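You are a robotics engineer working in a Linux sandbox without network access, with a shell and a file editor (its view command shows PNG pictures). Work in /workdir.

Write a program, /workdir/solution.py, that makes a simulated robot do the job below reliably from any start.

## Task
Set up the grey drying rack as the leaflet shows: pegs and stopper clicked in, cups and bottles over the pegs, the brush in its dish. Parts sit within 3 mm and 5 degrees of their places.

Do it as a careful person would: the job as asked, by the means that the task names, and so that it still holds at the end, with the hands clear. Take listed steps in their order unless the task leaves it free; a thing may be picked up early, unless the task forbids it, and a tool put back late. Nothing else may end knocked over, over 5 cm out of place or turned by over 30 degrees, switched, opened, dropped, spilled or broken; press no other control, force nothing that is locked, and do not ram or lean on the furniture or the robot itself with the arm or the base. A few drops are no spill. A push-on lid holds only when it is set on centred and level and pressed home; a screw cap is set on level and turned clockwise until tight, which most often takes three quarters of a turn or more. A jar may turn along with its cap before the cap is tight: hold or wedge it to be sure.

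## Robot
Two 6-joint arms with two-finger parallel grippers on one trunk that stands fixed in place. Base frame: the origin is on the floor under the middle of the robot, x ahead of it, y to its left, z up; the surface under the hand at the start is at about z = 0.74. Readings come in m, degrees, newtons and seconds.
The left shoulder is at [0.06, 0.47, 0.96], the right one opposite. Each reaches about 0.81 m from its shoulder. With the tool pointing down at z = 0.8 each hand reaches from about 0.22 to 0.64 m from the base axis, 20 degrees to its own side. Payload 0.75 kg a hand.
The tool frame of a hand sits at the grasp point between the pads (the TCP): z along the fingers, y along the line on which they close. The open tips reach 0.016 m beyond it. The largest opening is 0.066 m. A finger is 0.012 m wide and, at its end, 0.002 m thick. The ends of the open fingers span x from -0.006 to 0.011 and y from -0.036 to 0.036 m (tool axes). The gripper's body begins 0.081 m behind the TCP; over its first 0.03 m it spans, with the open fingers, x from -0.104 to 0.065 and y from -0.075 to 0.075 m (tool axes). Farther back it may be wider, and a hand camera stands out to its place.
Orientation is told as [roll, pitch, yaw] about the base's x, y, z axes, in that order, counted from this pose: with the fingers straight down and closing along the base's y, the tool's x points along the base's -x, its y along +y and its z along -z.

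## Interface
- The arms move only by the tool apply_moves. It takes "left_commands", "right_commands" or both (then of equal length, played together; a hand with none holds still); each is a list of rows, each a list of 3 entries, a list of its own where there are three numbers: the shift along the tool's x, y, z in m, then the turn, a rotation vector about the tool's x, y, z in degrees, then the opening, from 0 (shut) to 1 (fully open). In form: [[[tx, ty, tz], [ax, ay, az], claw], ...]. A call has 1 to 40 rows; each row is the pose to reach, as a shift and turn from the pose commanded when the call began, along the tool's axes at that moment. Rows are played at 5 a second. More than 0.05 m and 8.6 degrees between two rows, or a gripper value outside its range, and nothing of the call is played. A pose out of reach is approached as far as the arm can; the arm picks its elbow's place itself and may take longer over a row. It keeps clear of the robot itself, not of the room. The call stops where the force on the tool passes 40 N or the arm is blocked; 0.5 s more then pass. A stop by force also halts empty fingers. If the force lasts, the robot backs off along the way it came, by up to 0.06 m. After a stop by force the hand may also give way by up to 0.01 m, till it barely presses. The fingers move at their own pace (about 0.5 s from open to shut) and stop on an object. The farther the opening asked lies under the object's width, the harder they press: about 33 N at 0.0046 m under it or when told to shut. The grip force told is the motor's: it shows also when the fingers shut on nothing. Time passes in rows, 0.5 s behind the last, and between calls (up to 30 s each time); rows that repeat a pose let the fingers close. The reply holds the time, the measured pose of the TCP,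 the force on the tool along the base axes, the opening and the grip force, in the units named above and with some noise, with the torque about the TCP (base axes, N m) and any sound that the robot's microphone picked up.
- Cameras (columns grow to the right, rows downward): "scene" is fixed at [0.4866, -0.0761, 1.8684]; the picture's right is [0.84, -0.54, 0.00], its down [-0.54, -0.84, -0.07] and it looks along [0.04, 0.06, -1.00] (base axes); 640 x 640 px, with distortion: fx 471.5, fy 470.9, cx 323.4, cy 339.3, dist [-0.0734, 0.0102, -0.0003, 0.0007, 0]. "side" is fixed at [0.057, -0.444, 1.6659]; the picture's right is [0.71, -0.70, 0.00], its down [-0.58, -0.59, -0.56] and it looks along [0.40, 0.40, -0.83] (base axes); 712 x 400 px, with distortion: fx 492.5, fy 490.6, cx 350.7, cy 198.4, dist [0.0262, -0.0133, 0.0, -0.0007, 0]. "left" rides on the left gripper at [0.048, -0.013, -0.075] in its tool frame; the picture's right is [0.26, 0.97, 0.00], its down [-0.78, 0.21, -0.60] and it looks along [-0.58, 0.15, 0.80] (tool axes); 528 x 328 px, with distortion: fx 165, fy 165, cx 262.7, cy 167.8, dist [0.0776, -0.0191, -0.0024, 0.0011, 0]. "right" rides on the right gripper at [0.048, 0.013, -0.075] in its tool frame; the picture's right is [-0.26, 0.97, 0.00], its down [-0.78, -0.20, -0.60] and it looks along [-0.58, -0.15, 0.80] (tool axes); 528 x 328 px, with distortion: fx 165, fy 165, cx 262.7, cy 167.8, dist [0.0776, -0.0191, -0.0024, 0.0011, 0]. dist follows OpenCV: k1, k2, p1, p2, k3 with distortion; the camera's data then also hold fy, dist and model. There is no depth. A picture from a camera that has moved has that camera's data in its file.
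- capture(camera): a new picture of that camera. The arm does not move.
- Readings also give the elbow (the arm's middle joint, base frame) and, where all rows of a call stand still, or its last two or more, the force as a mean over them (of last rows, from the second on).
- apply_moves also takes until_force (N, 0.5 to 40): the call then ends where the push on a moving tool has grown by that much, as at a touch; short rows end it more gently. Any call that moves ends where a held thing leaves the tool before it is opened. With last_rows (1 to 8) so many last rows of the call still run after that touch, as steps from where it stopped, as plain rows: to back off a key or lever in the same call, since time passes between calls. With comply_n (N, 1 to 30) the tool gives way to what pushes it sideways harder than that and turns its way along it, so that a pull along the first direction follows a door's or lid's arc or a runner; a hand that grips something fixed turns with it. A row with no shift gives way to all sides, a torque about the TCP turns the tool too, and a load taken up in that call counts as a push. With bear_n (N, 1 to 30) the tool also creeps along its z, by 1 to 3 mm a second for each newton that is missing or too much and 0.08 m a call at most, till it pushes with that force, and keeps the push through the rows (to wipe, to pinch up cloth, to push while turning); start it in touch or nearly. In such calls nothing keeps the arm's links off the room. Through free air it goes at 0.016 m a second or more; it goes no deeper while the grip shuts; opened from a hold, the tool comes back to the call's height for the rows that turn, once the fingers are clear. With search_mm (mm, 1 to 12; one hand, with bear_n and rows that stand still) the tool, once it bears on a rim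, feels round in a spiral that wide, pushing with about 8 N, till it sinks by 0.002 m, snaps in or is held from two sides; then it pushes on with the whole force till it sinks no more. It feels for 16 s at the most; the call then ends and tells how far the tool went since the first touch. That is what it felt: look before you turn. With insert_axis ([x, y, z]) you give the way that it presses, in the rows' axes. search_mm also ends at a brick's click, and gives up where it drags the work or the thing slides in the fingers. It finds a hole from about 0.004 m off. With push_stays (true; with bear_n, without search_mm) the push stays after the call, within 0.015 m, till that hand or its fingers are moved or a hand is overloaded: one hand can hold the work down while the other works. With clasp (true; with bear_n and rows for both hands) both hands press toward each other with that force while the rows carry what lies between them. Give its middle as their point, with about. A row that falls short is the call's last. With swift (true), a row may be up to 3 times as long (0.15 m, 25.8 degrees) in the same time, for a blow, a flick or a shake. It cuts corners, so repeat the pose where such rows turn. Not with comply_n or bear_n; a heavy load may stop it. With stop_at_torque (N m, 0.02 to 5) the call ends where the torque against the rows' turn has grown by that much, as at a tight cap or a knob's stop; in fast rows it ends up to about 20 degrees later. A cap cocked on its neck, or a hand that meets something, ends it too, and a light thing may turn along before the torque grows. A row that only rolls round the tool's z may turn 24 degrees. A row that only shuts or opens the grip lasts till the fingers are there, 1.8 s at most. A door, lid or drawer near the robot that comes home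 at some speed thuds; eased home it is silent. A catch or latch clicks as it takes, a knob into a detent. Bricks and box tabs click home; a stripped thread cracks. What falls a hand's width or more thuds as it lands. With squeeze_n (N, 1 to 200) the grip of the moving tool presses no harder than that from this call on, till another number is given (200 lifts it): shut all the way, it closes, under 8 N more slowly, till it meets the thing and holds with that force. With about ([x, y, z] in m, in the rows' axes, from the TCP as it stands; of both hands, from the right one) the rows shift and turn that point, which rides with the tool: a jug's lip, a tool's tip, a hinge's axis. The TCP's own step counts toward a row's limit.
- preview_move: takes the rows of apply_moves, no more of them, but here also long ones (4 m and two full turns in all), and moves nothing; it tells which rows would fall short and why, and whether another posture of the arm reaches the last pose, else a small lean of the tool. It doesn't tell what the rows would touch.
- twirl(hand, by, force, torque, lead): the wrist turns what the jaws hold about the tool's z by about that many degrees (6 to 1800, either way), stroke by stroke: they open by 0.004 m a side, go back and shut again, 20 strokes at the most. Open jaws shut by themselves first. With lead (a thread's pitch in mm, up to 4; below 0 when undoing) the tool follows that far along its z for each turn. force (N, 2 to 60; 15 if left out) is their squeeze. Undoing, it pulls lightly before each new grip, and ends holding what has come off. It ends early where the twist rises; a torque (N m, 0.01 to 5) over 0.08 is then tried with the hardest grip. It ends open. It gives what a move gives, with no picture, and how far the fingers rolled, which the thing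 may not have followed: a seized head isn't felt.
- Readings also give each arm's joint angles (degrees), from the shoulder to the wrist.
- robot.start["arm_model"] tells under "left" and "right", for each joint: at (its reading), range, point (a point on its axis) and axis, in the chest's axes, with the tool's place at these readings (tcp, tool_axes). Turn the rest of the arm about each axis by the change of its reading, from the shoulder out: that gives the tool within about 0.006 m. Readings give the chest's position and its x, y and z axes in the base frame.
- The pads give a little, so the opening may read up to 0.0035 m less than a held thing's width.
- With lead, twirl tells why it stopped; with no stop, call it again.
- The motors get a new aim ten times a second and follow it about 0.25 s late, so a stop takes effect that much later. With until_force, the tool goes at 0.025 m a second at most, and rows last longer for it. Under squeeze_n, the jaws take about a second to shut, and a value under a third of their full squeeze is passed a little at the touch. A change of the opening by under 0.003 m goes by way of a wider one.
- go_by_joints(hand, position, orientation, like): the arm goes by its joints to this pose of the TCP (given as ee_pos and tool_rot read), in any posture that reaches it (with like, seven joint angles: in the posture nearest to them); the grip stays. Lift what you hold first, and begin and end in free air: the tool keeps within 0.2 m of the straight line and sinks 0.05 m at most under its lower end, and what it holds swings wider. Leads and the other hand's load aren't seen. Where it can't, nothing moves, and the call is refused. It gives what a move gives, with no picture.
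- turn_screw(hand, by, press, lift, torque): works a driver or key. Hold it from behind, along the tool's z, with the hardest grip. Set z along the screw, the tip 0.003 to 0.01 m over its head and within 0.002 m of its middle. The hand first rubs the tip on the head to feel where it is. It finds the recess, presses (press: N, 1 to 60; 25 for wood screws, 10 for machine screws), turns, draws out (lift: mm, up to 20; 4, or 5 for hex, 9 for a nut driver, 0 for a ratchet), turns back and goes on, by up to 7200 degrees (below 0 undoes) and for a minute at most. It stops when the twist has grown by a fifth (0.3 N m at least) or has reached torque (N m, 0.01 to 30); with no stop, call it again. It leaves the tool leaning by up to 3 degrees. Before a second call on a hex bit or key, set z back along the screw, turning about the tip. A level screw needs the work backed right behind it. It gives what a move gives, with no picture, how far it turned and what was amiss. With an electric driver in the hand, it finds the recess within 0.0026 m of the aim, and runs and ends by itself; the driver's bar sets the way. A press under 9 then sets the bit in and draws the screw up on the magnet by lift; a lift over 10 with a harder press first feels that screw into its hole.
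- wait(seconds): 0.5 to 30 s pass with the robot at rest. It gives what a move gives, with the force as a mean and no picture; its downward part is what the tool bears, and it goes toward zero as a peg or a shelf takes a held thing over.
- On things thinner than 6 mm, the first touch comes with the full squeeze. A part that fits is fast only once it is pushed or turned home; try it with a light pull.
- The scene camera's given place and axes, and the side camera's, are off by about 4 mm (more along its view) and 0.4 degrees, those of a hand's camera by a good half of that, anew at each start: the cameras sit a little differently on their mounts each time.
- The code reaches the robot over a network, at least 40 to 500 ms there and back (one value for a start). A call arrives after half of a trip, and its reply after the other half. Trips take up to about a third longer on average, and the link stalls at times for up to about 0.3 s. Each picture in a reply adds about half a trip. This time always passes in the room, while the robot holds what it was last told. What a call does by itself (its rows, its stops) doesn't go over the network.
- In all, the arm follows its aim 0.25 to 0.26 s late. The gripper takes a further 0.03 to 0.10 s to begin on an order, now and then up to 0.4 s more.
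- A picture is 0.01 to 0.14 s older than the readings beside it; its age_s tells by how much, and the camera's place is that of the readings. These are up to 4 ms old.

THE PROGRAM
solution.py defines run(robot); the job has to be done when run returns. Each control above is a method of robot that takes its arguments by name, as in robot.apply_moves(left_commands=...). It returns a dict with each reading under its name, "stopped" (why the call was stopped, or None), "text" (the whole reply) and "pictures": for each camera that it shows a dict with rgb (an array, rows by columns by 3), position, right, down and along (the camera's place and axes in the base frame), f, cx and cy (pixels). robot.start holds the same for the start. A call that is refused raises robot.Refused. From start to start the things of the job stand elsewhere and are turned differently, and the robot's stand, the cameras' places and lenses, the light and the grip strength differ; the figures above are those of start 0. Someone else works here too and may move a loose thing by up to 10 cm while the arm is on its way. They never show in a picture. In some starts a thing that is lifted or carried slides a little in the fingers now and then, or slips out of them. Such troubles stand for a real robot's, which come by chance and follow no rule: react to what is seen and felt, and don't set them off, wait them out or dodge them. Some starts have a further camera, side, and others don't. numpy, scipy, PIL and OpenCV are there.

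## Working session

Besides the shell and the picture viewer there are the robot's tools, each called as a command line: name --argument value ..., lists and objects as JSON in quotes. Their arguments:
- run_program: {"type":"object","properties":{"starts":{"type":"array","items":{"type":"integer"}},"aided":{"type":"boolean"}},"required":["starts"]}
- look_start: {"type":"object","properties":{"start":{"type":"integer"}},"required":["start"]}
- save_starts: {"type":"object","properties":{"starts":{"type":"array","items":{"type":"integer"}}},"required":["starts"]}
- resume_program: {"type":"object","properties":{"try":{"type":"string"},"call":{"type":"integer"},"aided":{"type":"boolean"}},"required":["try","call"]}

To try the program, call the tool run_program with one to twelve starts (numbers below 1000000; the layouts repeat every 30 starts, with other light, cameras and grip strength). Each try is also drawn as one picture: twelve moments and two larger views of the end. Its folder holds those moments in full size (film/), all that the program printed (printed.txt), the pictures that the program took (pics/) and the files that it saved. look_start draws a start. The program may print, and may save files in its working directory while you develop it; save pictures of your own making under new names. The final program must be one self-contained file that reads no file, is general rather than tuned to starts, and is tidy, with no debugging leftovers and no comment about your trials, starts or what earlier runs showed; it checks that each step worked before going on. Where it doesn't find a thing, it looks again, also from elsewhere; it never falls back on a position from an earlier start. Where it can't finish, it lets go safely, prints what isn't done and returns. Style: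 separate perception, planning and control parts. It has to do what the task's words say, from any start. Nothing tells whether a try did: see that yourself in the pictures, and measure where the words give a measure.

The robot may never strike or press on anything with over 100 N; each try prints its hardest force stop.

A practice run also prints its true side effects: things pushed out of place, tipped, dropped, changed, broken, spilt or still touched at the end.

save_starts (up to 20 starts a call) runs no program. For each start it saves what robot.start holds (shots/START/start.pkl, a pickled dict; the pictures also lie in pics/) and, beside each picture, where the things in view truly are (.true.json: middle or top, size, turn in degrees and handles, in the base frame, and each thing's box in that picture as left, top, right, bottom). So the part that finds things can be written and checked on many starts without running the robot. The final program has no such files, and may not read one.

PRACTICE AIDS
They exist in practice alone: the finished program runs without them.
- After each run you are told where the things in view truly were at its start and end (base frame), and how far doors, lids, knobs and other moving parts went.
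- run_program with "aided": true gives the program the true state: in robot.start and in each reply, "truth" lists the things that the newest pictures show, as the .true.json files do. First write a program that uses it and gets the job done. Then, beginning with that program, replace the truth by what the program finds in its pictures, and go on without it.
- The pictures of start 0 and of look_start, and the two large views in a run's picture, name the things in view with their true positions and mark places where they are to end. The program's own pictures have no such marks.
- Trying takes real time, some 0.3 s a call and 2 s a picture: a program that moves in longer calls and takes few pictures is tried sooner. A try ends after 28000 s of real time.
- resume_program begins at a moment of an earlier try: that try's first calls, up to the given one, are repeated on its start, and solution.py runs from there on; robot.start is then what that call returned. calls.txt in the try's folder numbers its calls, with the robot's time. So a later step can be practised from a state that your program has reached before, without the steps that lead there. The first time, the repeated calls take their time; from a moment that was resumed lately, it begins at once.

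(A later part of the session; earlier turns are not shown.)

```bash
cd /workdir; cat src/00_head.py src/05_model.py src/10_geometry.py
```

```text
"""Sets up the drying rack as its leaflet shows.

The rack is drawn close so that both arms can work on it, and is fitted out part by part in the
leaflet's order. The scene camera tells where things are; the hand cameras, calibrated on the rack,
guide each grasp and each insertion, and check the result.
"""

import cv2
import numpy as np
from scipy.optimize import least_squares
from scipy.spatial.transform import Rotation


# ----------------------------------------------------------------------------
# What the things look like (metres)
# ----------------------------------------------------------------------------

TABLE_Z = 0.74
TRAY_Z = 0.744
TABLE = np.array([[0.17, -0.62], [0.82, 0.62]])

BRIGHT = (0.33, 0.34, 0.33)
DARK = (-0.33, -0.34, -0.33)
WHITE = [(0.0, 0.3, 0.7)]
PALE = (-400, 400, -1, 0.15, 0.48)
RACK_GREY = np.array([79.0, 85.0, 91.0])


class Shape:
    """A turned solid.

    profile: (radius, height) pairs in mm from the foot up.
    contrast: mixes of red, green and blue in which it stands out from what is around it.
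    colour: its ranges of hue and saturation, and its least brightness.
    grip: the height at which it is gripped, and how far that lies beyond the TCP, in mm.
    other_grips: further heights at which it can be gripped when it has fallen, in mm."""

    def __init__(self, name, profile, contrast, colour=None, grip=(0, 0), other_grips=()):
        self.name, self.contrast, self.colour = name, contrast, colour
        self.variants = [self] + [Shape(name, profile, contrast, colour, (height, 2)) for height in other_grips]
        self.profile = np.array(profile, float) / 1000
        self.grip_height, self.grip_depth = np.array(grip, float) / 1000
        self.radius, self.height = self.profile.max(0)
        self.grip_width = 2 * np.interp(self.grip_height, self.profile[:, 1], self.profile[:, 0])
        self.lying_lean = min(range(80, 116), key=lambda lean: self.depth_under(0.45 * self.height, lean))
        self.tipping_lean = np.degrees(np.arctan2(self.profile[0, 0], 0.45 * self.height))
        self.upending_lean = np.degrees(np.arctan2(self.profile[-1, 0], -0.55 * self.height))

    def depth_under(self, height, lean):
        """How far its lowest point lies under the point of its axis at some height, when it leans so."""
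        r, z = self.profile.T
        return np.max(r * np.sin(np.radians(lean)) + (height - z) * np.cos(np.radians(lean)))


CUP = [(27.7, 0), (24.7, 53.8), (22.2, 56.8)]
BOTTLE = [(23.9, 0), (23.9, 19.5), (28.4, 27), (28.2, 138), (25.2, 141)]
SHORT_PEG = Shape("short peg", [(21, 0), (21, 1), (17, 8), (9.3, 9), (8.2, 40), (5.3, 44)],
                  WHITE, PALE, (29, 3), [19, 36])
TALL_PEG = Shape("tall peg", [(16.5, 0), (16.5, 1), (12.8, 8), (8.7, 9), (7.4, 90), (5.2, 94.3)],
                 [(-0.4, 1, -0.6)], (72, 110, 0.42, 1.1, 0.15), (55, 0), [78, 28])
STOPPER = Shape("stopper", [(8.7, 0), (8.7, 7.9), (13, 8), (13, 18.5), (10.3, 21.5)],
                [(1, -0.7, -0.3)], (-8, 11, 0.58, 1.1, 0.22), (16, 10), [10])
DISH = Shape("dish", [(26, 0), (28.8, 2.6), (28.8, 24)], WHITE, PALE, (19, 7), [11])
BRUSH = Shape("brush", [(22, 0), (20.5, 22), (21.6, 23), (21.6, 32.3), (19, 33.7), (10.4, 37.6), (10.6, 44),
                        (15.8, 50), (15.7, 61.1), (11.2, 65.5)],
              [(-0.6, 1.8, -1.2), (0.7, 0.1, -0.9), (0.3, 0.5, -0.3)], (30.5, 43, 0.39, 0.78, 0.22), (56, 6), [27])
ORANGE_CUP, YELLOW_CUP, BLUE_CUP = (Shape(name, CUP, contrast, colour, (44, 2), [29, 14]) for name, contrast, colour in (
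    ("orange cup", [(1, -0.3, -0.7), (0.7, 0, 0)], (12, 33, 0.55, 1.1, 0.2)),
    ("yellow cup", [(0.3, 0.7, -1), (0.3, 0.4, 0)], (39.5, 64, 0.45, 1.1, 0.2)),
    ("blue cup", [(-1, 0, 1), (0, 0, 0.7)], (200, 230, 0.34, 1.1, 0.12))))
PINK_BOTTLE, PURPLE_BOTTLE = (Shape(name, BOTTLE, contrast, colour, (108, 0), [80, 50]) for name, contrast, colour in (
    ("pink bottle", [(1, -1, 0), (0.5, 0, 0)], (322, 358, 0.22, 0.64, 0.25)),
    ("purple bottle", [(0, -1, 1), (0, 0, 0.5)], (250, 290, 0.3, 1.1, 0.15))))

# The rack's frame lies in the middle of its ribbed floor, x away from the robot and y to its left.
RACK_FLOOR = 0.0135
RACK_HALF = np.array([0.127, 0.165])
RACK_RIM = 0.005
RIB_PITCH = 0.01256
RIB_WIDTH = 0.0015
STUD = Shape("stud", [(4.9, 0), (4.9, 10.3), (3.5, 11.8)], [BRIGHT])
DRAIN = Shape("drain", [(16, 0), (16, 10)], [BRIGHT])
RING = Shape("ring", [(33, 0), (33, 5)], [BRIGHT])
STUDS = np.array([[-85, 120], [-85, 38], [-85, -44], [-3, 120], [-3, 38], [-3, -44], [81, 115], [81, 15]]) / 1000
DRAIN_AT = np.array([-0.060, -0.122])
RING_AT = np.array([0.074, -0.115])
WALL = 0.003
# How much each kind counts as a mark of the rack that it stands on.
LANDMARKS = {STUD: 1.0, SHORT_PEG: 1.0, TALL_PEG: 1.0, STOPPER: 1.0, ORANGE_CUP: 0.15, YELLOW_CUP: 0.15,
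             BLUE_CUP: 0.15, PINK_BOTTLE: 0.1, PURPLE_BOTTLE: 0.1}

# The leaflet's steps: each part with its place on the rack.
LEAFLET = ([(SHORT_PEG, (*STUDS[k], 0)) for k in (5, 2, 4, 1, 3, 0)]
           + [(TALL_PEG, (*STUDS[k], 0)) for k in (7, 6)]
           + [(STOPPER, (*DRAIN_AT, 0.002)), (DISH, (*RING_AT, 0))]
           + [(cup, (*STUDS[k], 0)) for cup, k in ((YELLOW_CUP, 3), (BLUE_CUP, 4), (ORANGE_CUP, 5),
                                                   (ORANGE_CUP, 0), (YELLOW_CUP, 1), (BLUE_CUP, 2))]
           + [(BRUSH, (*RING_AT, 0.004)), (PINK_BOTTLE, (*STUDS[6], 0)), (PURPLE_BOTTLE, (*STUDS[7], 0))])

# For each kind: how high above its seat it passes over what it goes on, and where it must be in line.
WAY_IN = {SHORT_PEG: (0.015, 0.015), TALL_PEG: (0.015, 0.015), STOPPER: (0.011, 0.011), DISH: (0.012, 0.009),
          BRUSH: (0.027, 0.005), ORANGE_CUP: (0.05, 0.011), YELLOW_CUP: (0.05, 0.011), BLUE_CUP: (0.05, 0.011),
          PINK_BOTTLE: (0.1, 0.011), PURPLE_BOTTLE: (0.1, 0.011)}
# For what clicks in: how high it sits once started, and the height and finger gap at which it is pressed.
CLICK = {SHORT_PEG: (0.0095, 0.0085, 0.024), TALL_PEG: (0.0095, 0.0085, 0.021), STOPPER: (0.0052, 0.0215, 0.008)}

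# A finger in the tool's frame, y counted outwards from its pad: knee, tip (two corners) and root.
FINGER_EDGE = np.array([[17.2, 23.5, -31.0], [8.6, 0.1, 16.0], [-2.0, 0.2, 16.2], [-22.0, 5.6, -40.0]]) / 1000
FINGER_HULLS = [np.array(corners) / 1000 for corners in (
    [[8.6, 0, 16], [-2, 0, 16], [19, 27, -38], [20, 0, -40], [-22, 5, -40], [-20, 27, -40], [-28, 5, -62], [20, 0, -62]],
    [[x, y, z] for y in (1, 24) for x, z in ((17, -38), (25, -44), (28.5, -51), (27, -60), (5, -75), (-25, -60))])]

# The gripper's body as boxes in the tool's frame: rail, camera, the bracket opposite it, and wrist.
HAND_BOXES = [((-0.033, -0.077, -0.125), (0.033, 0.077, -0.080)), ((0.03, -0.028, -0.115), (0.067, 0.028, -0.068)),
              ((-0.106, -0.028, -0.13), (-0.03, 0.028, -0.080)), ((-0.05, -0.04, -0.23), (0.05, 0.04, -0.125))]
FULL_GAP = 0.066
PAD_MIDDLE = 0.0025
TIP_MIDDLE, TIP_CORNER = np.array([0.0033, 0, 0.016]), np.array([0.0076, 0, 0.016])
PLATFORM_EDGE, PLATFORM_Z = 0.168, 0.83
LEAFLET_FOOT, LEAFLET_SLOPE, LEAFLET_HALF = 0.728, 0.58, 0.24
# ----------------------------------------------------------------------------
# Geometry
# ----------------------------------------------------------------------------

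UP = np.array([0.0, 0.0, 1.0])
TOOL_DOWN = np.diag([-1.0, 1.0, -1.0])


def unit(v):
    v = np.asarray(v, float)
    return v / np.maximum(np.linalg.norm(v, axis=-1, keepdims=True), 1e-12)


def rot(vector):
    """Rotation matrix of a rotation vector (radians)."""
    return cv2.Rodrigues(np.asarray(vector, float))[0]


def rotvec(matrix):
    return Rotation.from_matrix(matrix).as_rotvec()


def rot_z(degrees):
    return rot([0.0, 0.0, np.radians(degrees)])


def rot_between(a, b):
    """The smallest rotation that turns unit vector a into unit vector b."""
    axis = np.cross(a, b)
    size = np.linalg.norm(axis)
    if size < 1e-9:
        return np.eye(3) if a @ b > 0 else rot(np.pi * unit(np.cross(a, [0.6, 0.7, 0.4])))
    return rot(axis / size * np.arctan2(size, a @ b))


def angle_between(a, b):
    return float(np.degrees(np.arccos(np.clip(unit(a) @ unit(b), -1.0, 1.0))))


def heading(v):
    return float(np.degrees(np.arctan2(v[1], v[0])))


def wrap(degrees):
    return (degrees + 180.0) % 360.0 - 180.0


def box_corners(low, high):
    return np.stack(np.meshgrid(*zip(low, high)), -1).reshape(-1, 3)


class Pose:
    """A rigid frame: origin p, and axes in the columns of R."""

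    def __init__(self, p=(0.0, 0.0, 0.0), R=None):
        self.p = np.array(p, float)
        self.R = np.eye(3) if R is None else np.array(R, float)

    def __matmul__(self, other):
        return Pose(self.p + self.R @ other.p, self.R @ other.R)

    def inverse(self):
        return Pose(-self.R.T @ self.p, self.R.T)

    def apply(self, points):
        return np.asarray(points, float) @ self.R.T + self.p

    def shifted(self, shift):
        return Pose(self.p + shift, self.R)

    def raised(self, height):
        return Pose(self.p + height * UP, self.R)

    def nudged(self, step):
        """Shifted by step[:3], and turned about its own origin by step[3:]."""
        return Pose(self.p + step[:3], rot(step[3:]) @ self.R)

    def step_to(self, other):
        return np.r_[other.p - self.p, rotvec(other.R @ self.R.T)]

    @property
    def axis(self):
        return self.R[:, 2]

    @property
    def lean(self):
        return angle_between(self.axis, UP)

    @property
    def yaw(self):
        return heading(self.R[:, 0])


def leaning(lean, towards):
    """Axes of a thing whose top leans towards a heading."""
    return rot_z(towards) @ rot([0.0, np.radians(lean), 0.0])


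def untwisted(pose):
    """The pose of a turned solid without any twist about its axis; a lean too small to be sure of is dropped."""
    return Pose(pose.p, leaning(pose.lean, heading(pose.axis)) if pose.lean > 4 else None)


def resting(shape, point, lean, towards):
    """The pose of a leaning thing that touches the ground with its middle over a point of it."""
    R = leaning(lean, towards) if lean else np.eye(3)
    return Pose(point + shape.depth_under(shape.height / 2, lean) * UP - shape.height / 2 * R[:, 2], R)


def middle_of(shape, pose):
    return pose.p + pose.axis * shape.height / 2


def turn_between(A, B):
    """The angle between sets of axes, in degrees."""
    return np.degrees(np.arccos(np.clip((np.sum(A * B, (-2, -1)) - 1) / 2, -1.0, 1.0)))


def tool_axes(azimuth, tilt):
    """Tool pointing down, then leaning out by tilt towards azimuth; its jaws close level."""
    return rot_z(azimuth) @ rot([0.0, -np.radians(tilt), 0.0]) @ TOOL_DOWN


def axes_of_reading(angles):
    return Rotation.from_euler("xyz", angles, degrees=True).as_matrix() @ TOOL_DOWN


def reading_of_axes(R):
    return Rotation.from_matrix(R @ TOOL_DOWN).as_euler("xyz", degrees=True)


class Chain:
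    """Forward and inverse kinematics of one arm, from the model that the robot reports."""

    MOVING = [0, 1, 3, 4, 5, 6]

    def __init__(self, start, side):
        model = start["arm_model"][side]
        chest = Pose(start["chest position"], np.array(start["chest axes"]).T)
        self.rest = np.radians(model["at"])[self.MOVING]
        self.limits = np.radians(model["range"])[self.MOVING]
        self.points = chest.apply(model["point"])[self.MOVING]
        self.axes = unit(np.array(model["axis"])[self.MOVING] @ chest.R.T)
        axes = Rotation.from_matrix(np.array(model["tool_axes"]).T).as_matrix()
        self.tool = chest @ Pose(model["tcp"], axes)
        self.shoulder = self.points[1]
        self.hand_length = np.linalg.norm(self.tool.p - self.points[4])

    def _links(self, q):
        R, t = np.eye(3), np.zeros(3)
        axes, points = [], []
        for axis, point, turn in zip(self.axes, self.points, q - self.rest):
            axes.append(R @ axis)
            points.append(R @ point + t)
            r = rot(axis * turn)
            t = t + R @ (point - r @ point)
            R = R @ r
        return Pose(t, R) @ self.tool, np.array(axes), np.array(points)

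    def joint_places(self, q):
        return self._links(q)[2]

    def forward(self, q):
        """The tool's pose and its Jacobian."""
        pose, axes, points = self._links(q)
        return pose, np.vstack([np.cross(axes, pose.p - points).T, axes.T])

    def inverse(self, goal, seed):
        """Joint angles near seed that reach goal, or come as close as they can."""
        q = np.array(seed, float)
        for _ in range(40):
            pose, J = self.forward(q)
            error = pose.step_to(goal)
            if np.abs(error).max() < 1e-6:
                break
            step = np.linalg.solve(J.T @ J + 1e-6 * np.eye(6), J.T @ error)
            q += step * min(1.0, 0.3 / max(np.abs(step).max(), 1e-9))
        return q

    def posture(self, pose):
        """The joint angles for a pose, with the wrist bent the usual way."""
        seed = self.rest.copy()
        seed[0] += self.axes[0, 2] * np.radians(wrap(heading(pose.p - self.shoulder) - heading(self.tool.p - self.shoulder)))
        q = self.inverse(pose, seed)
        if np.sin(q[4]) < 0:
            q[3:] = q[3] + np.pi, -q[4], q[5] + np.pi
        return np.radians(wrap(np.degrees(q)))

    def follows(self, path, q):
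        """Whether from a posture it can follow some poses, within its joints' ranges and with the wrist well bent."""
        for pose in path:
            q = self.inverse(pose, q)
            if (np.any((q < self.limits[:, 0] + 0.08) | (q > self.limits[:, 1] - 0.08)) or abs(q[3]) > np.pi / 2
                    or q[4] < 0.15 or np.abs(self.forward(q)[0].step_to(pose)).max() > 1e-4):
                return False
        return True

    def reaches(self, pose):
        return self.follows([pose], self.posture(pose))

    def stretch(self, pose):
        """Distance from the shoulder to the wrist."""
        return np.linalg.norm(pose.p - self.hand_length * pose.axis - self.shoulder)
```

```bash
cd /workdir; cat src/20_vision.py src/22_things.py
```

```text
# ----------------------------------------------------------------------------
# Perception: pictures, outlines and model fitting
# ----------------------------------------------------------------------------

class View:
    """A picture together with its lens and the camera's pose (x right, y down, z along)."""

    def __init__(self, picture, pose=None, gains=(1.0, 1.0, 1.0)):
        self.rgb = np.asarray(picture["rgb"], np.float32) * np.asarray(gains, np.float32)
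        self.height, self.width = self.rgb.shape[:2]
        self.focal = np.array([picture["f"], picture.get("fy", picture["f"])], float)
        self.centre = np.array([picture["cx"], picture["cy"]], float)
        self.dist = np.array(picture.get("dist", np.zeros(5)), float)
        self.pose = pose or stated_pose(picture)
        self.blind = np.zeros((self.height, self.width), np.uint8)
        self.likenesses = {}

    def likeness(self, colour):
        """How well each pixel falls within a colour's ranges, from 0 to 1."""
        if colour not in self.likenesses:
            rgb = cv2.GaussianBlur(self.rgb, (0, 0), 0.6)
            hue, saturation, value = np.moveaxis(cv2.cvtColor(rgb / 255, cv2.COLOR_RGB2HSV), -1, 0)
            first, last, palest, deepest, darkest = colour
            room = [((last - first) / 2 - np.abs(wrap(hue - (first + last) / 2))) / 4,
                    (saturation - palest) / 0.08, (deepest - saturation) / 0.08, (value - darkest) / 0.12]
            likeness = np.clip(np.minimum.reduce(room) + 0.5, 0, 1).astype(np.float32)
            if colour is PALE:
                likeness *= whiter_than_ground(rgb)
            else:
                likeness[within_patches(likeness > 0.5) & (value > 0.62) & (saturation < palest + 0.04)] = 1
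            self.likenesses[colour] = likeness
        return self.likenesses[colour]

    def project(self, points, pose=None):
        pose = pose or self.pose
        local = (np.asarray(points, float) - pose.p) @ pose.R
        xy = local[..., :2] / np.maximum(local[..., 2:], 1e-3)
        radius = np.maximum(np.linalg.norm(xy, axis=-1, keepdims=True), 1e-9)
        x, y = np.moveaxis(xy * np.minimum(1.0, 1.9 / radius), -1, 0)   # the lens model holds up to here
        k1, k2, p1, p2, k3 = self.dist
        r2 = x * x + y * y
        gain = 1 + r2 * (k1 + r2 * (k2 + r2 * k3))
        bent = np.stack([x * gain + 2 * p1 * x * y + p2 * (r2 + 2 * x * x),
                         y * gain + 2 * p2 * x * y + p1 * (r2 + 2 * y * y)], -1)
        return bent * np.clip(radius / 1.9, 1.0, 8.0) * self.focal + self.centre

    def rays(self, pixels):
        K = np.array([[self.focal[0], 0, self.centre[0]], [0, self.focal[1], self.centre[1]], [0, 0, 1]])
        flat = cv2.undistortPointsIter(np.asarray(pixels, float).reshape(-1, 1, 2), K, self.dist,
                                       None, None, (3, 30, 1e-8)).reshape(-1, 2)
        return unit(np.c_[flat, np.ones(len(flat))] @ self.pose.R.T)

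    def on_plane(self, pixels, z):
        rays = self.rays(pixels)
        return self.pose.p + rays * ((z - self.pose.p[2]) / rays[:, 2:])

    def depth(self, points):
        return (np.asarray(points, float) - self.pose.p) @ self.pose.axis

    def inside(self, pixels, margin=2):
        return np.all((pixels >= margin) & (pixels <= [self.width - 1 - margin, self.height - 1 - margin]), -1)

    def lookup(self, image, pixels):
        index = np.clip(np.rint(pixels).astype(int), 0, [self.width - 1, self.height - 1])
        return image[index[..., 1], index[..., 0]]

    def sample(self, pixels):
        """Colours at a two-dimensional array of pixels."""
        pixels = pixels.astype(np.float32)
        return cv2.remap(self.rgb, pixels[..., 0], pixels[..., 1], cv2.INTER_LINEAR,
                         borderMode=cv2.BORDER_REPLICATE)

    def fill(self, image, points, value):
        """Paint the convex hull of some points into an image."""
        if self.depth(points).max() > 0.005:
            hull = cv2.convexHull(np.rint(self.project(points) * 16).astype(np.int32))
            cv2.fillConvexPoly(image, hull, value, shift=4)


def whiter_than_ground(rgb):
    """From 0 to 1: how clearly each pixel is less yellow, or much brighter, than what lies around it."""
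    ground = cv2.medianBlur(np.clip(rgb, 1, 255).astype(np.uint8), 71).astype(np.float32)
    bluer = rgb[..., 2] / np.maximum(rgb[..., 0], 1) - ground[..., 2] / ground[..., 0]
    brighter = rgb.min(2) / ground.min(2) - 1
    return np.clip(np.maximum(bluer / 0.05, brighter / 0.4) - 0.5, 0, 1)


def within_patches(mask):
    """The convex hulls of a mask's patches, which take in the glare on them."""
    hulls = np.zeros(mask.shape, np.uint8)
    for outline in cv2.findContours(mask.astype(np.uint8), cv2.RETR_EXTERNAL, cv2.CHAIN_APPROX_SIMPLE)[0]:
        if cv2.contourArea(outline) > 20:
            cv2.fillConvexPoly(hulls, cv2.convexHull(outline), 1)
    return hulls > 0


def stated_pose(picture):
    axes = np.array([picture["right"], picture["down"], picture["along"]], float).T
    return Pose(picture["position"], Rotation.from_matrix(axes).as_matrix())


def circle(radius, z, count=24):
    angle = np.linspace(0, 2 * np.pi, count, endpoint=False)
    return np.c_[radius * np.cos(angle), radius * np.sin(angle), np.full(count, z)]


def draw_solid(view, image, shape, pose, value):
    rings = [pose.apply(circle(r, z)) for r, z in shape.profile]
    for lower, upper in zip(rings, rings[1:]):
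        view.fill(image, np.vstack([lower, upper]), value)


def solid_outline(view, shape, pose, spacing=2.5):
    """Points of a turned solid that lie on its outline, and their outward normals, in its own frame."""
    eye = pose.inverse().apply(view.pose.p)
    away, facing = np.hypot(eye[0], eye[1]), np.arctan2(eye[1], eye[0])
    pitch = spacing * max(view.depth(middle_of(shape, pose)), 0.05) / view.focal[0]
    profile = np.vstack([[0, shape.profile[0, 1]], shape.profile, [0, shape.profile[-1, 1]]])
    along = np.diff(profile, axis=0)
    faces = unit(np.c_[along[:, 1], -along[:, 0]])
    points, normals = [], []
    for (r, z), below, above in zip(profile[1:-1], faces, faces[1:]):
        if below[0] * above[1] - below[1] * above[0] <= 0:
            continue
        angle = np.linspace(0, 2 * np.pi, max(12, int(2 * np.pi * r / pitch)), endpoint=False)
        seen = [face[0] * (away * np.cos(angle) - r) + face[1] * (eye[2] - z) for face in (below, above)]
        edge = seen[0] * seen[1] < 0
        normal = unit(np.outer(np.abs(seen[1][edge]), below) + np.outer(np.abs(seen[0][edge]), above))
        points.append(np.c_[np.full(edge.sum(), r), angle[edge], np.full(edge.sum(), z)])
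        normals.append(normal)
    for (r, z), step, face in zip(profile, along, faces):
        if abs(face[0]) < 1e-6 or away < 1e-6:
            continue
        cosine = (r - face[1] * (eye[2] - z) / face[0]) / away
        if abs(cosine) < 1:
            count = max(1, int(np.hypot(*step) / pitch))
            share = (np.arange(count) + 0.5) / count
            for angle in (np.arccos(cosine), -np.arccos(cosine)):
                points.append(np.c_[r + share * step[0], np.full(count, angle), z + share * step[1]])
                normals.append(np.tile(face, (count, 1)))
    (r, angle, z), normals = np.vstack(points).T, np.vstack(normals)
    c, s = np.cos(angle + facing), np.sin(angle + facing)
    return np.c_[r * c, r * s, z], np.c_[normals[:, 0] * c, normals[:, 0] * s, normals[:, 1]]


class Marks:
    """Model points (in a body's frame) where the picture should show an edge, or a dark line of some width."""

    def __init__(self, view, pose, points, normals, contrast, line=0.0, weight=1.0):
        self.points, self.contrast, self.line, self.weight = points, np.array(contrast, np.float32), line, weight
        world, outward = pose.apply(points), normals @ pose.R.T
        self.pixels = view.project(world)
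        along = unit(np.cross(world - view.pose.p, outward))
        tangent = unit(view.project(world + 1e-4 * along) - self.pixels)
        across = np.c_[-tangent[:, 1], tangent[:, 0]]
        scale = np.sum(across * (view.project(world + 1e-4 * outward) - self.pixels), 1) / 1e-4
        self.across = across * np.sign(scale)[:, None]
        self.flank = np.clip(np.abs(scale) * line + 3, 4, 12).astype(int)
        self.keep((view.depth(world) > 0.02) & view.inside(self.pixels, 3) & (view.lookup(view.blind, self.pixels) == 0))

    def keep(self, chosen):
        self.points, self.pixels = self.points[chosen], self.pixels[chosen]
        self.across, self.flank = self.across[chosen], self.flank[chosen]
        return self

    def __len__(self):
        return len(self.points)

    def response(self, view, reach):
        """How well each place across each mark looks like it, in half-pixel steps up to reach."""
        margin = int(self.flank.max()) if self.line else 2
        steps = np.arange(-2 * reach - margin, 2 * reach + margin + 1) * 0.5
        line = self.pixels[:, None] + steps[None, :, None] * self.across[:, None]
        side = np.c_[-self.across[:, 1], self.across[:, 0]][:, None]
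        tone = (view.sample(line - side) + view.sample(line) + view.sample(line + side)) @ self.contrast.T / 3
        if not self.line:
            return ((tone[:, :-4] + tone[:, 1:-3] - tone[:, 3:-1] - tone[:, 4:]) / 2).max(2)
        row, middle, flank = np.arange(len(tone))[:, None], margin + np.arange(4 * reach + 1), self.flank[:, None]
        left, right = tone[row, middle - flank], tone[row, middle + flank]
        core = (tone[row, middle - flank // 3] + tone[row, middle] + tone[row, middle + flank // 3]) / 3
        return ((left + right) / 2 - core - 0.4 * np.abs(left - right)).max(2)

    def measure(self, view, reach):
        """Offset of the best match across each mark, and how far it can be trusted (0 to 1)."""
        score = self.response(view, reach)
        steps = (np.arange(score.shape[1]) - 2 * reach) * 0.5
        peak = np.zeros_like(score, bool)
        peak[:, 1:-1] = (score[:, 1:-1] >= score[:, :-2]) & (score[:, 1:-1] > score[:, 2:])
        rating = np.where(peak, np.sqrt(np.maximum(score, 0)) * np.exp(-0.5 * (steps / reach) ** 2), 0)
        best = np.clip(rating.argmax(1), 1, score.shape[1] - 2)
        row = np.arange(len(score))
        left, top, right = score[row, best - 1], score[row, best], score[row, best + 1]
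        fine = 0.5 * (left - right) / np.minimum(left - 2 * top + right, -1e-6)
        floor = 1.5 if self.line else 4.0
        trust = np.clip(top / floor - 1, 0, 3) / 3 * (rating[row, best] > 0)
        return steps[best] + 0.5 * np.clip(fine, -1, 1), trust


def solid_marks(view, shape, pose, cover=None, seat=None):
    """Marks on the visible outline of a solid; seat is its pose within a larger body at pose."""
    place = pose if seat is None else pose @ seat
    points, normals = solid_outline(view, shape, place)
    if seat is not None:
        points, normals = seat.apply(points), normals @ seat.R.T
    marks = Marks(view, pose, points, normals, shape.contrast)
    own = np.zeros_like(view.blind)
    draw_solid(view, own, shape, place, 1)
    marks.keep(view.lookup(own, marks.pixels + 1.8 * marks.across) == 0)
    if cover is not None:
        marks.keep(view.lookup(cover, marks.pixels) == 0)
    return marks


def cover_of(view, things, grow=2):
    """Mask of what the (shape, pose) pairs hide."""
    image = np.zeros_like(view.blind)
    for shape, pose in things:
        if view.depth(middle_of(shape, pose)) > 0.02:
            draw_solid(view, image, shape, pose, 1)
    return cv2.dilate(image, np.ones((2 * grow + 1, 2 * grow + 1), np.uint8))


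def cover_before(view, pose, things):
    """Mask of what may hide a thing at pose: nearer things, and the near wall of one that it stands in."""
    away = lambda other: np.linalg.norm((other.p - view.pose.p)[:2])
    around = lambda other: np.linalg.norm((other.p - pose.p)[:2]) < 0.015
    image = cover_of(view, [(shape, other) for shape, other in things if away(other) < away(pose) and not around(other)])
    for shape, other in things:
        if shape in (DISH, RING) and around(other):
            rings = [other.apply(circle(shape.radius - WALL - 0.001, shape.height + 0.001)),
                     other.apply(circle(shape.radius, 0))]
            for k in np.nonzero((rings[1] - other.p)[:, :2] @ unit((view.pose.p - other.p)[:2]) > -0.01)[0]:
                view.fill(image, np.array([ring[k - n] for ring in rings for n in (0, 1)]), 1)
    return image


def best_shift(view, groups, reach):
    """The shift in the picture, up to reach pixels, that lays most marks on fitting edges."""
    grid = np.arange(-reach, reach + 1.0)
    shifts = np.stack(np.meshgrid(grid, grid), -1).reshape(-1, 2)
    shifts = shifts[np.hypot(*shifts.T) <= reach]
    total = np.zeros(len(shifts))
    for marks in groups:
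        if len(marks) and not marks.line:
            score = np.sqrt(np.clip(marks.response(view, reach), 0, 40))
            index = np.rint(2 * (marks.across @ shifts.T + reach)).astype(int)
            total += marks.weight * np.take_along_axis(score, index, 1).sum(0)
    return shifts[np.argmax(total * (1 - 0.1 * np.sum(shifts ** 2, 1) / reach ** 2))]


class Fit:
    """A fitted pose, with the share of its marks that the picture confirms and its information matrix."""

    def __init__(self, pose, support=0.0, count=0, information=None):
        self.pose, self.support, self.count = pose, support, count
        self.information = np.zeros((6, 6)) if information is None else information

    def good(self, support=0.5, count=12):
        return self.support >= support and self.count >= count


def fit_pose(view, marks_at, prior, spread, search=0, reaches=(4, 3, 2, 2), begin=None):
    """Move a body from its prior pose until its marks lie on the picture's edges.

    marks_at(pose) lists its marks, spread holds the prior's six standard deviations, and
    search is how many pixels far to look for it first."""
    pose = begin or prior
    stiffness = np.diag(1.0 / np.asarray(spread, float) ** 2)

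    def jacobian(world):
        here = view.project(world)
        moves = [np.tile(e, (len(world), 1)) for e in np.eye(3)] + [np.cross(e, world - pose.p) for e in np.eye(3)]
        return here, np.stack([(view.project(world + 1e-5 * m) - here) / 1e-5 for m in moves], -1)

    if search:
        groups = [m for m in marks_at(pose) if len(m)]
        if not groups:
            return Fit(pose)
        shift = best_shift(view, groups, search)
        J = jacobian(pose.apply(np.vstack([m.points for m in groups])))[1].mean(0)
        pose = pose.nudged(np.linalg.solve(25 * J.T @ J + stiffness, 25 * J.T @ shift))
    for reach in reaches:
        groups = [m for m in marks_at(pose) if len(m)]
        if sum(map(len, groups)) < 6:
            return Fit(pose)
        offset, trust = (np.concatenate(x) for x in zip(*[m.measure(view, reach) for m in groups]))
        points, across = np.vstack([m.points for m in groups]), np.vstack([m.across for m in groups])
        found = np.vstack([m.pixels for m in groups]) + offset[:, None] * across
        weight = np.concatenate([np.full(len(m), m.weight) for m in groups])
        for scale in (reach / 2, reach / 3, reach / 4):
            here, J = jacobian(pose.apply(points))
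            miss = np.sum((found - here) * across, 1)
            J = np.einsum("ni,nij->nj", across, J)
            w = weight * trust / (1 + (miss / scale) ** 2) ** 2
            information = J.T @ (w[:, None] * J)
            pose = pose.nudged(np.linalg.solve(information + stiffness,
                                               J.T @ (w * miss) + stiffness @ pose.step_to(prior)))
    hits = (np.abs(miss) < 1.0) & (trust > 0.15)
    return Fit(pose, float(np.average(hits, weights=weight)), int(hits.sum()), information)
def finger_sides(gap):
    return [(np.array([1, sign, 1]), np.array([0, sign * gap / 2, 0])) for sign in (-1, 1)]


def blind_fingers(view, tool, gap):
    """Mark the part of a hand's picture that its own fingers hide."""
    for flip, shift in finger_sides(gap):
        for hull in FINGER_HULLS:
            view.fill(view.blind, tool.apply(hull * flip + shift), 1)
    view.blind = cv2.dilate(view.blind, np.ones((5, 5), np.uint8))


def finger_marks(view, pose, gap):
    """Marks on the straight edges of the wide open fingers."""
    points, normals = [], []
    eye = pose.inverse().apply(view.pose.p)
    for flip, shift in finger_sides(gap):
        corners = FINGER_EDGE * flip + shift
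        for a, b, share in zip(corners, corners[1:], (np.linspace(0.1, 0.95, 20), np.linspace(0.3, 0.7, 3),
                                                      np.linspace(0.08, 0.8, 20))):
            normal = unit(np.cross(b - a, a - eye))
            normal *= np.sign(normal @ ((a + b) - (corners[0] + corners[3])))
            points.append(a + share[:, None] * (b - a))
            normals.append(np.tile(normal, (len(share), 1)))
    return [Marks(view, pose, np.vstack(points), np.vstack(normals), [DARK])]


def on_rack(xy, z=0.0):
    return Pose([xy[0], xy[1], z])


def rack_marks(view, pose, fixed, cover=None, ribs=True):
    """Marks of the rack; fixed lists the (shape, pose on the rack) of all that stands on it."""
    placed = sorted(((shape, pose @ seat, seat) for shape, seat in fixed),
                    key=lambda item: np.linalg.norm((item[1].p - view.pose.p)[:2]))
    cover = np.zeros_like(view.blind) if cover is None else cover.copy()
    groups = []
    for shape, place, seat in placed:
        if view.depth(place.p) > 0.03 and view.inside(view.project(place.p), -40):
            if shape in LANDMARKS:
                groups.append(solid_marks(view, shape, pose, cover, seat))
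                groups[-1].weight = LANDMARKS[shape]
            cover |= cover_of(view, [(shape, place)])
    eye = pose.inverse().apply(view.pose.p)
    points, normals = [], []
    for across in (0, 1):
        for sign in (-1, 1):
            run = np.arange(-RACK_HALF[1 - across] + 0.015, RACK_HALF[1 - across] - 0.014, 0.008)
            side = np.zeros((len(run), 3))
            side[:, across], side[:, 1 - across] = sign * RACK_HALF[across], run
            side[:, 2] = -RACK_FLOOR if sign * eye[across] > RACK_HALF[across] else RACK_RIM
            points.append(side)
            normals.append(np.tile(sign * np.eye(3)[across], (len(run), 1)))
    lines = [Marks(view, pose, np.vstack(points), np.vstack(normals), [(-0.6, -0.4, 0.3)], weight=0.3)]
    if ribs:
        x, y = np.meshgrid(np.linspace(-0.105, 0.105, 22), RIB_PITCH * np.arange(-12, 13))
        points = np.c_[x.ravel(), y.ravel(), np.zeros(x.size)]
        marks = Marks(view, pose, points, np.tile([0.0, 1.0, 0.0], (len(points), 1)), [BRIGHT], line=RIB_WIDTH)
        beside = view.project(pose.apply(marks.points + [0, RIB_PITCH, 0])) - marks.pixels
        lines.append(marks.keep(np.sum(beside * marks.across, 1) > 6))
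    return groups + [marks.keep(view.lookup(cover, marks.pixels) == 0) for marks in lines]


def fit_solid(view, shape, guess, spread, search, cover=None):
    return fit_pose(view, lambda pose: [solid_marks(view, shape, pose, cover)], guess, spread, search)


def bright_spots(view, largest):
    """Pixels of small bright things, up to largest pixels across, on a dark ground."""
    grey = cv2.GaussianBlur(view.rgb.min(2), (0, 0), 0.8)
    ground = cv2.morphologyEx(grey, cv2.MORPH_OPEN, np.ones((largest, largest), np.uint8))
    mask = (grey > 1.35 * ground + 12) & (view.blind == 0)
    count, _, stats, centres = cv2.connectedComponentsWithStats(mask.astype(np.uint8))
    w, h, area = stats[1:, 2], stats[1:, 3], stats[1:, 4]
    return centres[1:][(area >= 4) & (area > 0.5 * w * h) & (np.maximum(w, h) < 2.3 * np.minimum(w, h))]


def aim_at_studs(view, studs):
    """The turn of a roughly known camera that lays the given studs on bright spots; None if none does."""
    spots = bright_spots(view, 25)
    if len(spots) < 4:
        return None
    seen, wanted = view.rays(spots), unit(studs - view.pose.p)
    pairs = np.argwhere(wanted @ seen.T > np.cos(np.radians(12)))
    best, best_score = None, 3.5
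    for index, (i, a) in enumerate(pairs):
        for j, b in pairs[:index]:
            if i != j and a != b and abs(angle_between(wanted[i], wanted[j]) - angle_between(seen[a], seen[b])) < 2.5:
                turn = Rotation.align_vectors(wanted[[i, j]], seen[[a, b]])[0]
                miss = np.linalg.norm(wanted[:, None] - turn.apply(seen), axis=2)
                score = np.exp(-(miss.min(1) / 0.035) ** 2).sum() - (turn.magnitude() / 0.2) ** 2
                if score > best_score:
                    near = miss.min(1) < 0.06
                    best, best_score = (studs[near], spots[miss.argmin(1)[near]]), score
    if best is None:
        return None
    spread = np.r_[0.02, 0.02, 0.01, 0.1, 0.1, 0.1]
    step = least_squares(lambda s: np.r_[(view.project(best[0], view.pose.nudged(s * spread)) - best[1]).ravel(), s],
                         np.zeros(6), loss="soft_l1").x
    return view.pose.nudged(step * spread)
```

```bash
cd /workdir; cat src/23_scene.py src/25_calib.py src/27_world.py
```

```text
MAP_STEP = 0.003
MAP = np.stack(np.meshgrid(np.arange(0.08, 0.86, MAP_STEP), np.arange(-0.7, 0.7, MAP_STEP), indexing="ij"), -1)


def blob_map(view, shape, z):
    """For each place of the map, how much the picture shows the middle of this kind of thing at height z."""
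    if shape.colour is None:
        grey = cv2.GaussianBlur(view.rgb.min(2), (0, 0), 0.7)
        ground = cv2.morphologyEx(grey, cv2.MORPH_OPEN, np.ones((9, 9), np.uint8))
        likeness = np.clip((grey - ground) / (ground + 10) - 0.1, 0, 0.8) * 2
    else:
        likeness = view.likeness(shape.colour)
    points = np.dstack([MAP, np.full(MAP.shape[:2], z)])
    pixels = view.project(points)
    plan = view.lookup(likeness * (view.blind == 0), pixels) * (view.inside(pixels) & (view.depth(points) > 0.05))
    size = max(shape.radius, 0.2 * shape.height) / MAP_STEP
    return cv2.GaussianBlur(plan, (0, 0), 0.55 * size) - cv2.GaussianBlur(plan, (0, 0), 1.3 * size)


def agreement(view, shape, pose, cover=None):
    """By how much a thing's colour fills its silhouette more than the surroundings, and the share in sight."""
    body = np.zeros_like(view.blind)
    draw_solid(view, body, shape, pose, 1)
    clear = view.blind == 0 if cover is None else (view.blind == 0) & (cover == 0)
    width = 2 * int(2 + np.sqrt(body.sum()) / 12) + 1
    near = cv2.dilate(body, np.ones((3, 3), np.uint8))
    inner, outer = (body > 0) & clear, (cv2.dilate(near, np.ones((width, width), np.uint8)) > near) & clear
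    if inner.sum() < 12 or outer.sum() < 6:
        return 0.0, 0.0
    likeness = view.likeness(shape.colour)
    return float(likeness[inner].mean() - likeness[outer].mean()), float(inner.sum() / body.sum())


def fit_loose(view, shape, guess, doubt, search, cover=None):
    """Fit a loose thing whose place is known to within doubt; one that stands upright is kept so."""
    height = 0.0005 if view.depth(guess.p) > 0.4 else 0.002
    return fit_solid(view, shape, guess, [doubt, doubt, height] + [0.1 if guess.lean > 1 else 1e-4] * 3, search, cover)


def rating_of(view, shape, fit, cover):
    """Above zero where both the colour and the outline bear a fit out."""
    filled, in_sight = agreement(view, shape, fit.pose, cover)
    if in_sight < 0.5 or filled < 0.25 or fit.support < 0.4:
        return -1.0
    return filled + fit.support - (1.2 if shape.colour is PALE else 0.9)


def behind_leaflet(view, point):
    """Whether the leaflet, whose drawings look like the parts, stands between the camera and a point."""
    near, far = (p[0] - LEAFLET_FOOT - LEAFLET_SLOPE * (p[2] - TABLE_Z) for p in (view.pose.p, point))
    y = view.pose.p[1] + (point[1] - view.pose.p[1]) * near / (near - far)
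    return far > -0.02 and abs(y) < LEAFLET_HALF + 0.015


def candidates(view, shape, z, cover):
    """Places on the table where the middle of this kind of thing may be at height z, the likeliest first."""
    score = blob_map(view, shape, z) * np.all((MAP > TABLE[0]) & (MAP < TABLE[1]), -1)
    peaks = (score == cv2.dilate(score, np.ones((7, 7), np.uint8))) & (score > 0.06)
    places = MAP[peaks][np.argsort(-score[peaks])]
    return [xy for xy in places if not view.lookup(cover, view.project([*xy, z])) and not behind_leaflet(view, [*xy, z])][:24]


def find_standing(view, shape, cover, ground_at):
    """Upright things of one kind, as (rating, pose) pairs."""
    fits = [fit_loose(view, shape, Pose([*xy, ground_at(xy)]), 0.02, 9, cover)
            for xy in candidates(view, shape, TRAY_Z + shape.height / 2, cover)]
    return [(rating_of(view, shape, fit, cover), fit.pose) for fit in fits]


def laid_on_colour(view, shape, pose, evidence, reach):
    """Shift a pose level, by up to reach, to where its silhouette takes in most evidence: (sum, pose)."""
    body, middle = np.zeros_like(view.blind), middle_of(shape, pose)
    draw_solid(view, body, shape, pose, 1)
    x, y, w, h = cv2.boundingRect(body)
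    if not w:
        return -np.inf, pose
    n = int(min(reach * view.focal[0] / max(view.depth(middle), 0.05), 70)) + 1
    around = cv2.copyMakeBorder(evidence, n, n, n, n, cv2.BORDER_CONSTANT)[y:y + h + 2 * n, x:x + w + 2 * n]
    _, total, _, corner = cv2.minMaxLoc(cv2.matchTemplate(around, body[y:y + h, x:x + w].astype(np.float32), cv2.TM_CCORR))
    return total, pose.shifted(view.on_plane(view.project(middle) + corner - n, middle[2])[0] - middle)


def find_fallen(view, shape, xy, cover, ground_at):
    """A thing near a place, in whatever attitude it has come to rest: (rating, pose)."""
    evidence = np.where((view.blind > 0) | (cover > 0), -0.1, view.likeness(shape.colour) - 0.5).astype(np.float32)
    attitudes = ([(0, 0), (180, 0)] + [(lean, towards) for lean in (15, 35, 60) for towards in range(0, 360, 30)]
                 + [(shape.lying_lean, towards) for towards in range(0, 360, 15)])
    rated = []
    for lean, towards in attitudes:
        total, place = 0.0, xy
        for reach in (0.025 + 0.35 * shape.height, 0.008):
            pose = resting(shape, np.array([*place, ground_at(place)]), lean, towards)
            total, pose = laid_on_colour(view, shape, pose, evidence, reach)
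            place = middle_of(shape, pose)[:2]
        rated.append((total, pose))
    guesses = [pose for _, pose in rated[:1] + sorted(rated[1:], key=lambda item: -item[0])[:7]]
    fits = [fit_loose(view, shape, fit_loose(view, shape, pose, 0.01, 3, cover).pose, 0.01, 0, cover) for pose in guesses]
    usual = lambda lean: 0.15 if lean < 1 else 0.05 if abs(lean - shape.lying_lean) < 8 else 0.0
    rating, pose = max(((rating_of(view, shape, fit, cover) + usual(fit.pose.lean), fit.pose) for fit in fits),
                       key=lambda item: item[0])
    return rating - usual(pose.lean), untwisted(pose)


def find_slid(view, shape, tool, grip, cover):
    """Fit a held thing that may have slid along the pads, or swivelled between them."""
    evidence = np.where((view.blind > 0) | (cover > 0), 0.0, view.likeness(shape.colour) - 0.5)

    def filling(pose):
        body = np.zeros_like(view.blind)
        draw_solid(view, body, shape, pose, 1)
        return evidence[body > 0].sum()

    steps, pivot = np.arange(-0.024, 0.025, 0.006), TIP_MIDDLE / 2
    slides = [np.array([x, 0, z]) for x in steps for z in steps if np.hypot(x, z) < 0.025]
    swivelled = [max((tool @ Pose(pivot + slide, rot([0, np.radians(turn), 0])) @ grip.shifted(-pivot) for slide in slides),
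                     key=filling) for turn in (0, -10, 10, -20, 20, -35, 35, -50, 50, -70, 70, -90, 90)]
    sunk = [(tool @ grip).raised(-depth) for depth in np.arange(-0.012, 0.025, 0.004)]
    fits = [fit_solid(view, shape, pose, [0.003] * 3 + [0.08] * 3, 6, cover)
            for pose in sunk + swivelled[:1] + sorted(swivelled[1:], key=filling)[-3:]]
    fits = [fit_solid(view, shape, fit.pose, [0.002] * 3 + [0.05] * 3, 0, cover) for fit in fits]
    return max(fits, key=lambda fit: fit.good(0.0, 20) * (fit.support - angle_between(fit.pose.axis, tool.R @ grip.axis) / 500))


def right_way_round(view, shape, pose):
    """The dish's outline is the same from either end: turn it over if the picture shows its mouth at the other."""
    eye = pose.inverse().apply(view.pose.p)
    end = shape.height * (eye[2] > 0)
    if shape is not DISH or abs(unit(eye - end * UP)[2]) < 0.3:
        return pose
    rim, within = (view.sample(view.project(pose.apply(circle(shape.radius - inset, end)))[None])[0].sum(1)
                   for inset in (0.6 * WALL, 2.5 * WALL))
    note("mouth", np.median(within / rim), eye[2] > 0, unit(eye - end * UP)[2])  # DEV
    if (np.median(within / rim) < 0.82) == (eye[2] > 0):
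        return pose
    return pose @ Pose(shape.height * UP, rot([np.pi, 0, 0]))


def find_rack(view, fixed):
    """The rack's pose in the scene picture, from the pattern of what stands on it; None if it is not there."""
    fixed = [(shape, seat) for shape, seat in fixed if shape in LANDMARKS]
    maps = {shape: np.tanh(cv2.dilate(blob_map(view, shape, TABLE_Z + RACK_FLOOR + 0.6 * shape.height), None) / 0.4)
            for shape in {shape for shape, _ in fixed}}
    best, place = 0.0, None
    for yaw in np.arange(-36, 37, 2.0):
        total = sum(np.roll(maps[shape], -np.rint((rot_z(yaw) @ seat.p)[:2] / MAP_STEP).astype(int), (0, 1))
                    for shape, seat in fixed)
        total[(np.abs(MAP[..., 0] - 0.46) > 0.2) | (np.abs(MAP[..., 1]) > 0.2)] = 0
        index = np.unravel_index(total.argmax(), total.shape)
        if total[index] > best:
            best, place = total[index], Pose([*MAP[index], TABLE_Z + RACK_FLOOR], rot_z(yaw))
    return place if best > 0.3 * len(fixed) else None


def lying_flat(rack):
    return Pose([*rack.p[:2], TABLE_Z + RACK_FLOOR], rot_z(rack.yaw))


def fit_rack(view, guess, fixed, doubt, search, cover=None, ribs=True):
    """Fit the rack, lying flat, whose place is known to within doubt."""
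    guess, spread = lying_flat(guess), [doubt, doubt, 0.001, 0.003, 0.003, 6 * doubt]
    fit = fit_pose(view, lambda pose: rack_marks(view, pose, fixed, cover, False), guess, spread, search, (4, 3))
    return fit_pose(view, lambda pose: rack_marks(view, pose, fixed, cover, ribs), guess, spread, 0, (3, 2, 2), fit.pose)


def grey_balance(view, rack):
    """The gains that give the bare rack's floor its true colour."""
    x, y = np.meshgrid(np.linspace(-0.11, 0.11, 30), np.linspace(-0.15, 0.15, 40))
    pixels = view.project(rack.apply(np.stack([x, y, np.zeros_like(x)], -1)))
    return RACK_GREY / np.median(view.sample(pixels)[view.inside(pixels) & (view.lookup(view.blind, pixels) == 0)], 0)


def blind_arm(view, chain, q):
    """Mark what an arm hides from a fixed camera."""
    ball = np.vstack([circle(0.05, z, 8) for z in (-0.03, 0.03)])
    tool, joints = chain.forward(q)[0], chain.joint_places(q)
    for a, b in ((joints[1], joints[2]), (joints[2], joints[4]), (joints[4], tool.p - 0.1 * tool.axis)):
        view.fill(view.blind, np.vstack([a + ball, b + ball]), 1)
    for low, high in HAND_BOXES + [((-0.025, -0.06, -0.08), (0.025, 0.06, 0.016))]:
        view.fill(view.blind, tool.apply(box_corners(np.array(low) - 0.012, np.array(high) + 0.012)), 1)
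class Calibration:
    """Where an arm's tool and camera truly are, given what its motors read.

    The unknowns are the joints' zeros, their give under the arm's weight, the place of the
    base and the turn of the camera on its mount. Each sighting of a known body refines them."""

    SPREAD = np.r_[np.radians([1.5, 1.0, 1.0, 2.5, 2.5, 2.5]), 0.02, 0.04, 0.1, 0.1,
                   0.010, 0.010, 0.002, np.radians([0.3, 0.3, 0.3])]
    PLAY = np.r_[0.0006, 0.0006, 0.0006, np.radians([0.15, 0.15, 0.15])]

    def __init__(self, chain, mount):
        self.chain, self.stated_mount, self.mount = chain, mount, mount
        self.values = np.zeros(len(self.SPREAD))
        self.sightings = []

    @property
    def base(self):
        return self.values[10:13]

    def afresh(self):
        """A calibration that knows only where the camera is mounted."""
        fresh = Calibration(self.chain, self.stated_mount)
        fresh.mount = self.mount
        return fresh

    def _load(self, q):
        tool, J = self.chain.forward(q)
        return J.T @ np.r_[-UP, np.cross(-0.1 * tool.axis, -UP)]

    def _solve(self, q, load):
        """True tool pose, true camera pose, and the Jacobian of the joints."""
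        give = np.r_[0, self.values[6:10], 0] * load
        tool, J = self.chain.forward(q + self.values[:6] + give)
        tool = tool.shifted(self.base)
        return tool, (tool @ self.mount) @ Pose(R=rot(self.values[13:])), J

    def tool(self, q):
        return self._solve(q, self._load(q))[0]

    def camera(self, q):
        return self._solve(q, self._load(q))[1]

    def joints_for(self, goal, seed):
        """The readings at which the tool is truly at goal."""
        q = self.chain.inverse(goal.shifted(-self.base), seed) - self.values[:6]
        return q - np.r_[0, self.values[6:10], 0] * self._load(q)

    def learn(self, q, camera, fit, truth, doubt):
        """Take in a fit, made from the given camera pose, of a body that is within doubt of truth."""
        blur = np.diag(np.asarray(doubt, float) ** 2)
        lever = fit.pose.p - camera.p
        carry = np.block([[np.eye(3), np.cross(lever, np.eye(3))], [np.zeros((3, 3)), np.eye(3)]])
        blur += carry @ np.diag(self.PLAY ** 2) @ carry.T
        weight = fit.information @ np.linalg.inv(np.eye(6) + blur @ fit.information)
        self.sightings.append((q, self._load(q), camera.inverse() @ fit.pose, truth, weight))
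        for _ in range(2):
            normal = np.diag(self.SPREAD ** -2.0)
            pull = -normal @ self.values
            for q, load, seen, truth, weight in self.sightings:
                tool, camera, J = self._solve(q, load)
                body = camera @ seen
                J = np.vstack([J[:3] + np.cross(J[3:].T, body.p - tool.p).T, J[3:]])
                turn = np.vstack([np.cross(camera.R.T, body.p - camera.p).T, camera.R])
                A = np.c_[J, (J * load)[:, 1:5], np.eye(6)[:, :3], turn]
                miss = body.step_to(truth)
                damping = 1 / (1 + (miss @ weight @ miss / 40) ** 2) if len(self.sightings) > 3 else 1.0
                normal += damping * A.T @ weight @ A
                pull += damping * A.T @ weight @ miss
            self.values += np.linalg.solve(normal, pull)
class Thing:
    """A loose part, where it was last seen."""

    def __init__(self, shape, pose):
        self.shape, self.pose = shape, pose

    @property
    def fallen(self):
        return self.pose.lean > 1

    @property
    def middle(self):
        return middle_of(self.shape, self.pose)


class World:
    """What is known of the table: the rack, what is on it, and the parts still loose."""

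    def __init__(self):
        self.rack = None
        self.fitted = []
        self.loose = []
        self.vacated = []       # parts as they stood before they were taken
        self.dismissed = []     # what seemed to be a part, but was not there at a closer look

    def on_rack(self):
        """The (shape, pose on the rack) of all that can be seen standing on it."""
        layers = [(STUD, on_rack(xy)) for xy in STUDS] + [(DRAIN, on_rack(DRAIN_AT)), (RING, on_rack(RING_AT))] + self.fitted
        return [(shape, seat) for k, (shape, seat) in enumerate(layers)
                if not any(np.linalg.norm((seat.p - other.p)[:2]) < 0.01 and above.radius > shape.radius
                           for above, other in layers[k + 1:])]

    def place_of(self, seat):
        """The pose of an upright part on a seat of the rack."""
        return Pose(self.rack.apply(seat.p))

    def loose_things(self, but=None):
        return [(thing.shape, thing.pose) for thing in self.loose if thing is not but]

    def obstacles(self, but=None):
        return [(shape, self.place_of(seat)) for shape, seat in self.on_rack()] + self.loose_things(but)

    def over_rack(self, points, margin=0.0):
        local = (np.asarray(points)[..., :2] - self.rack.p[:2]) @ self.rack.R[:2, :2]
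        return np.all(np.abs(local) < RACK_HALF + margin, -1)

    def ground_at(self, points):
        """The height of the rack's floor, a tray or the table under some points."""
        points = np.asarray(points)
        on_tray = (points[..., 0] > 0.39) & (np.abs(points[..., 1]) > 0.19)
        return np.where(self.over_rack(points), TABLE_Z + RACK_FLOOR, np.where(on_tray, TRAY_Z, TABLE_Z))

    def steps_left(self):
        return [(shape, Pose(place)) for shape, place in LEAFLET
                if not any(shape is other and np.linalg.norm(place - seat.p) < 0.02 for other, seat in self.fitted)]

    def loose_of(self, shape):
        """The loose parts of a kind; of these only the ones on the rack or fallen, if there are any."""
        things = sorted((thing for thing in self.loose if thing.shape is shape), key=lambda thing: thing.pose.p[0])
        return [thing for thing in things if self.over_rack(thing.middle) or thing.fallen][:1] or things

    def fit(self, thing, seat):
        self.loose.remove(thing)
        self.fitted.append((thing.shape, seat))

    def unfit(self, shape, seat):
        """Count a fitted part as loose again."""
        self.fitted = [item for item in self.fitted if item[1] is not seat]
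        self.loose.append(Thing(shape, self.place_of(seat)))

    def vacate(self, thing):
        """A part has been taken up; where it stood upright on the table there is now a known free spot."""
        self.loose.remove(thing)
        if not thing.fallen and not self.over_rack(thing.pose.p):
            self.vacated.append(thing)

    def dismiss(self, thing):
        self.loose.remove(thing)
        self.dismissed.append(thing)

    def survey(self, view, adding=False):
        """Find the loose parts afresh in a picture, keeping those that it cannot show, or only add to them."""
        missing = [shape for shape, _ in self.steps_left()]
        covers = {shape: cover_of(view, [(other, self.place_of(seat)) for other, seat in self.fitted
                                         if other.colour == shape.colour or other not in (SHORT_PEG, TALL_PEG, DISH)], 1)
                  for shape in missing}
        kept = [(100.0 if adding else 0.1, thing) for thing in self.loose if thing.shape in covers
                and (adding or agreement(view, thing.shape, thing.pose, covers[thing.shape])[1] < 0.7)]
        self.loose = []
        self._admit(missing, kept + [(rating, Thing(shape, pose)) for shape, cover in covers.items()
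                                     for rating, pose in find_standing(view, shape, cover, self.ground_at)])
        for shape in dict.fromkeys(missing):
            cover = covers[shape] | cover_of(view, self.loose_things(), 1)
            found = [find_fallen(view, shape, xy, cover, self.ground_at)
                     for xy in candidates(view, shape, TRAY_Z + shape.radius, cover)[:4]]
            self._admit(missing, [(rating, Thing(shape, pose)) for rating, pose in found])

    def _admit(self, missing, found):
        """Of some (rating, thing) pairs take in the best, as far as such parts are missing and have room."""
        for rating, thing in sorted(found, key=lambda item: -item[0] * item[1].shape.radius ** 2):
            apart = lambda other: np.linalg.norm((thing.middle - other.middle)[:2])
            if (rating > 0 and thing.shape in missing
                    and all(apart(other) > 0.01 for other in self.dismissed if other.shape is thing.shape)
                    and all(apart(other) > (0.01 if thing.fallen else thing.shape.radius + other.shape.radius - 0.008)
                            for other in self.loose)):
                missing.remove(thing.shape)
                self.loose.append(thing)
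```

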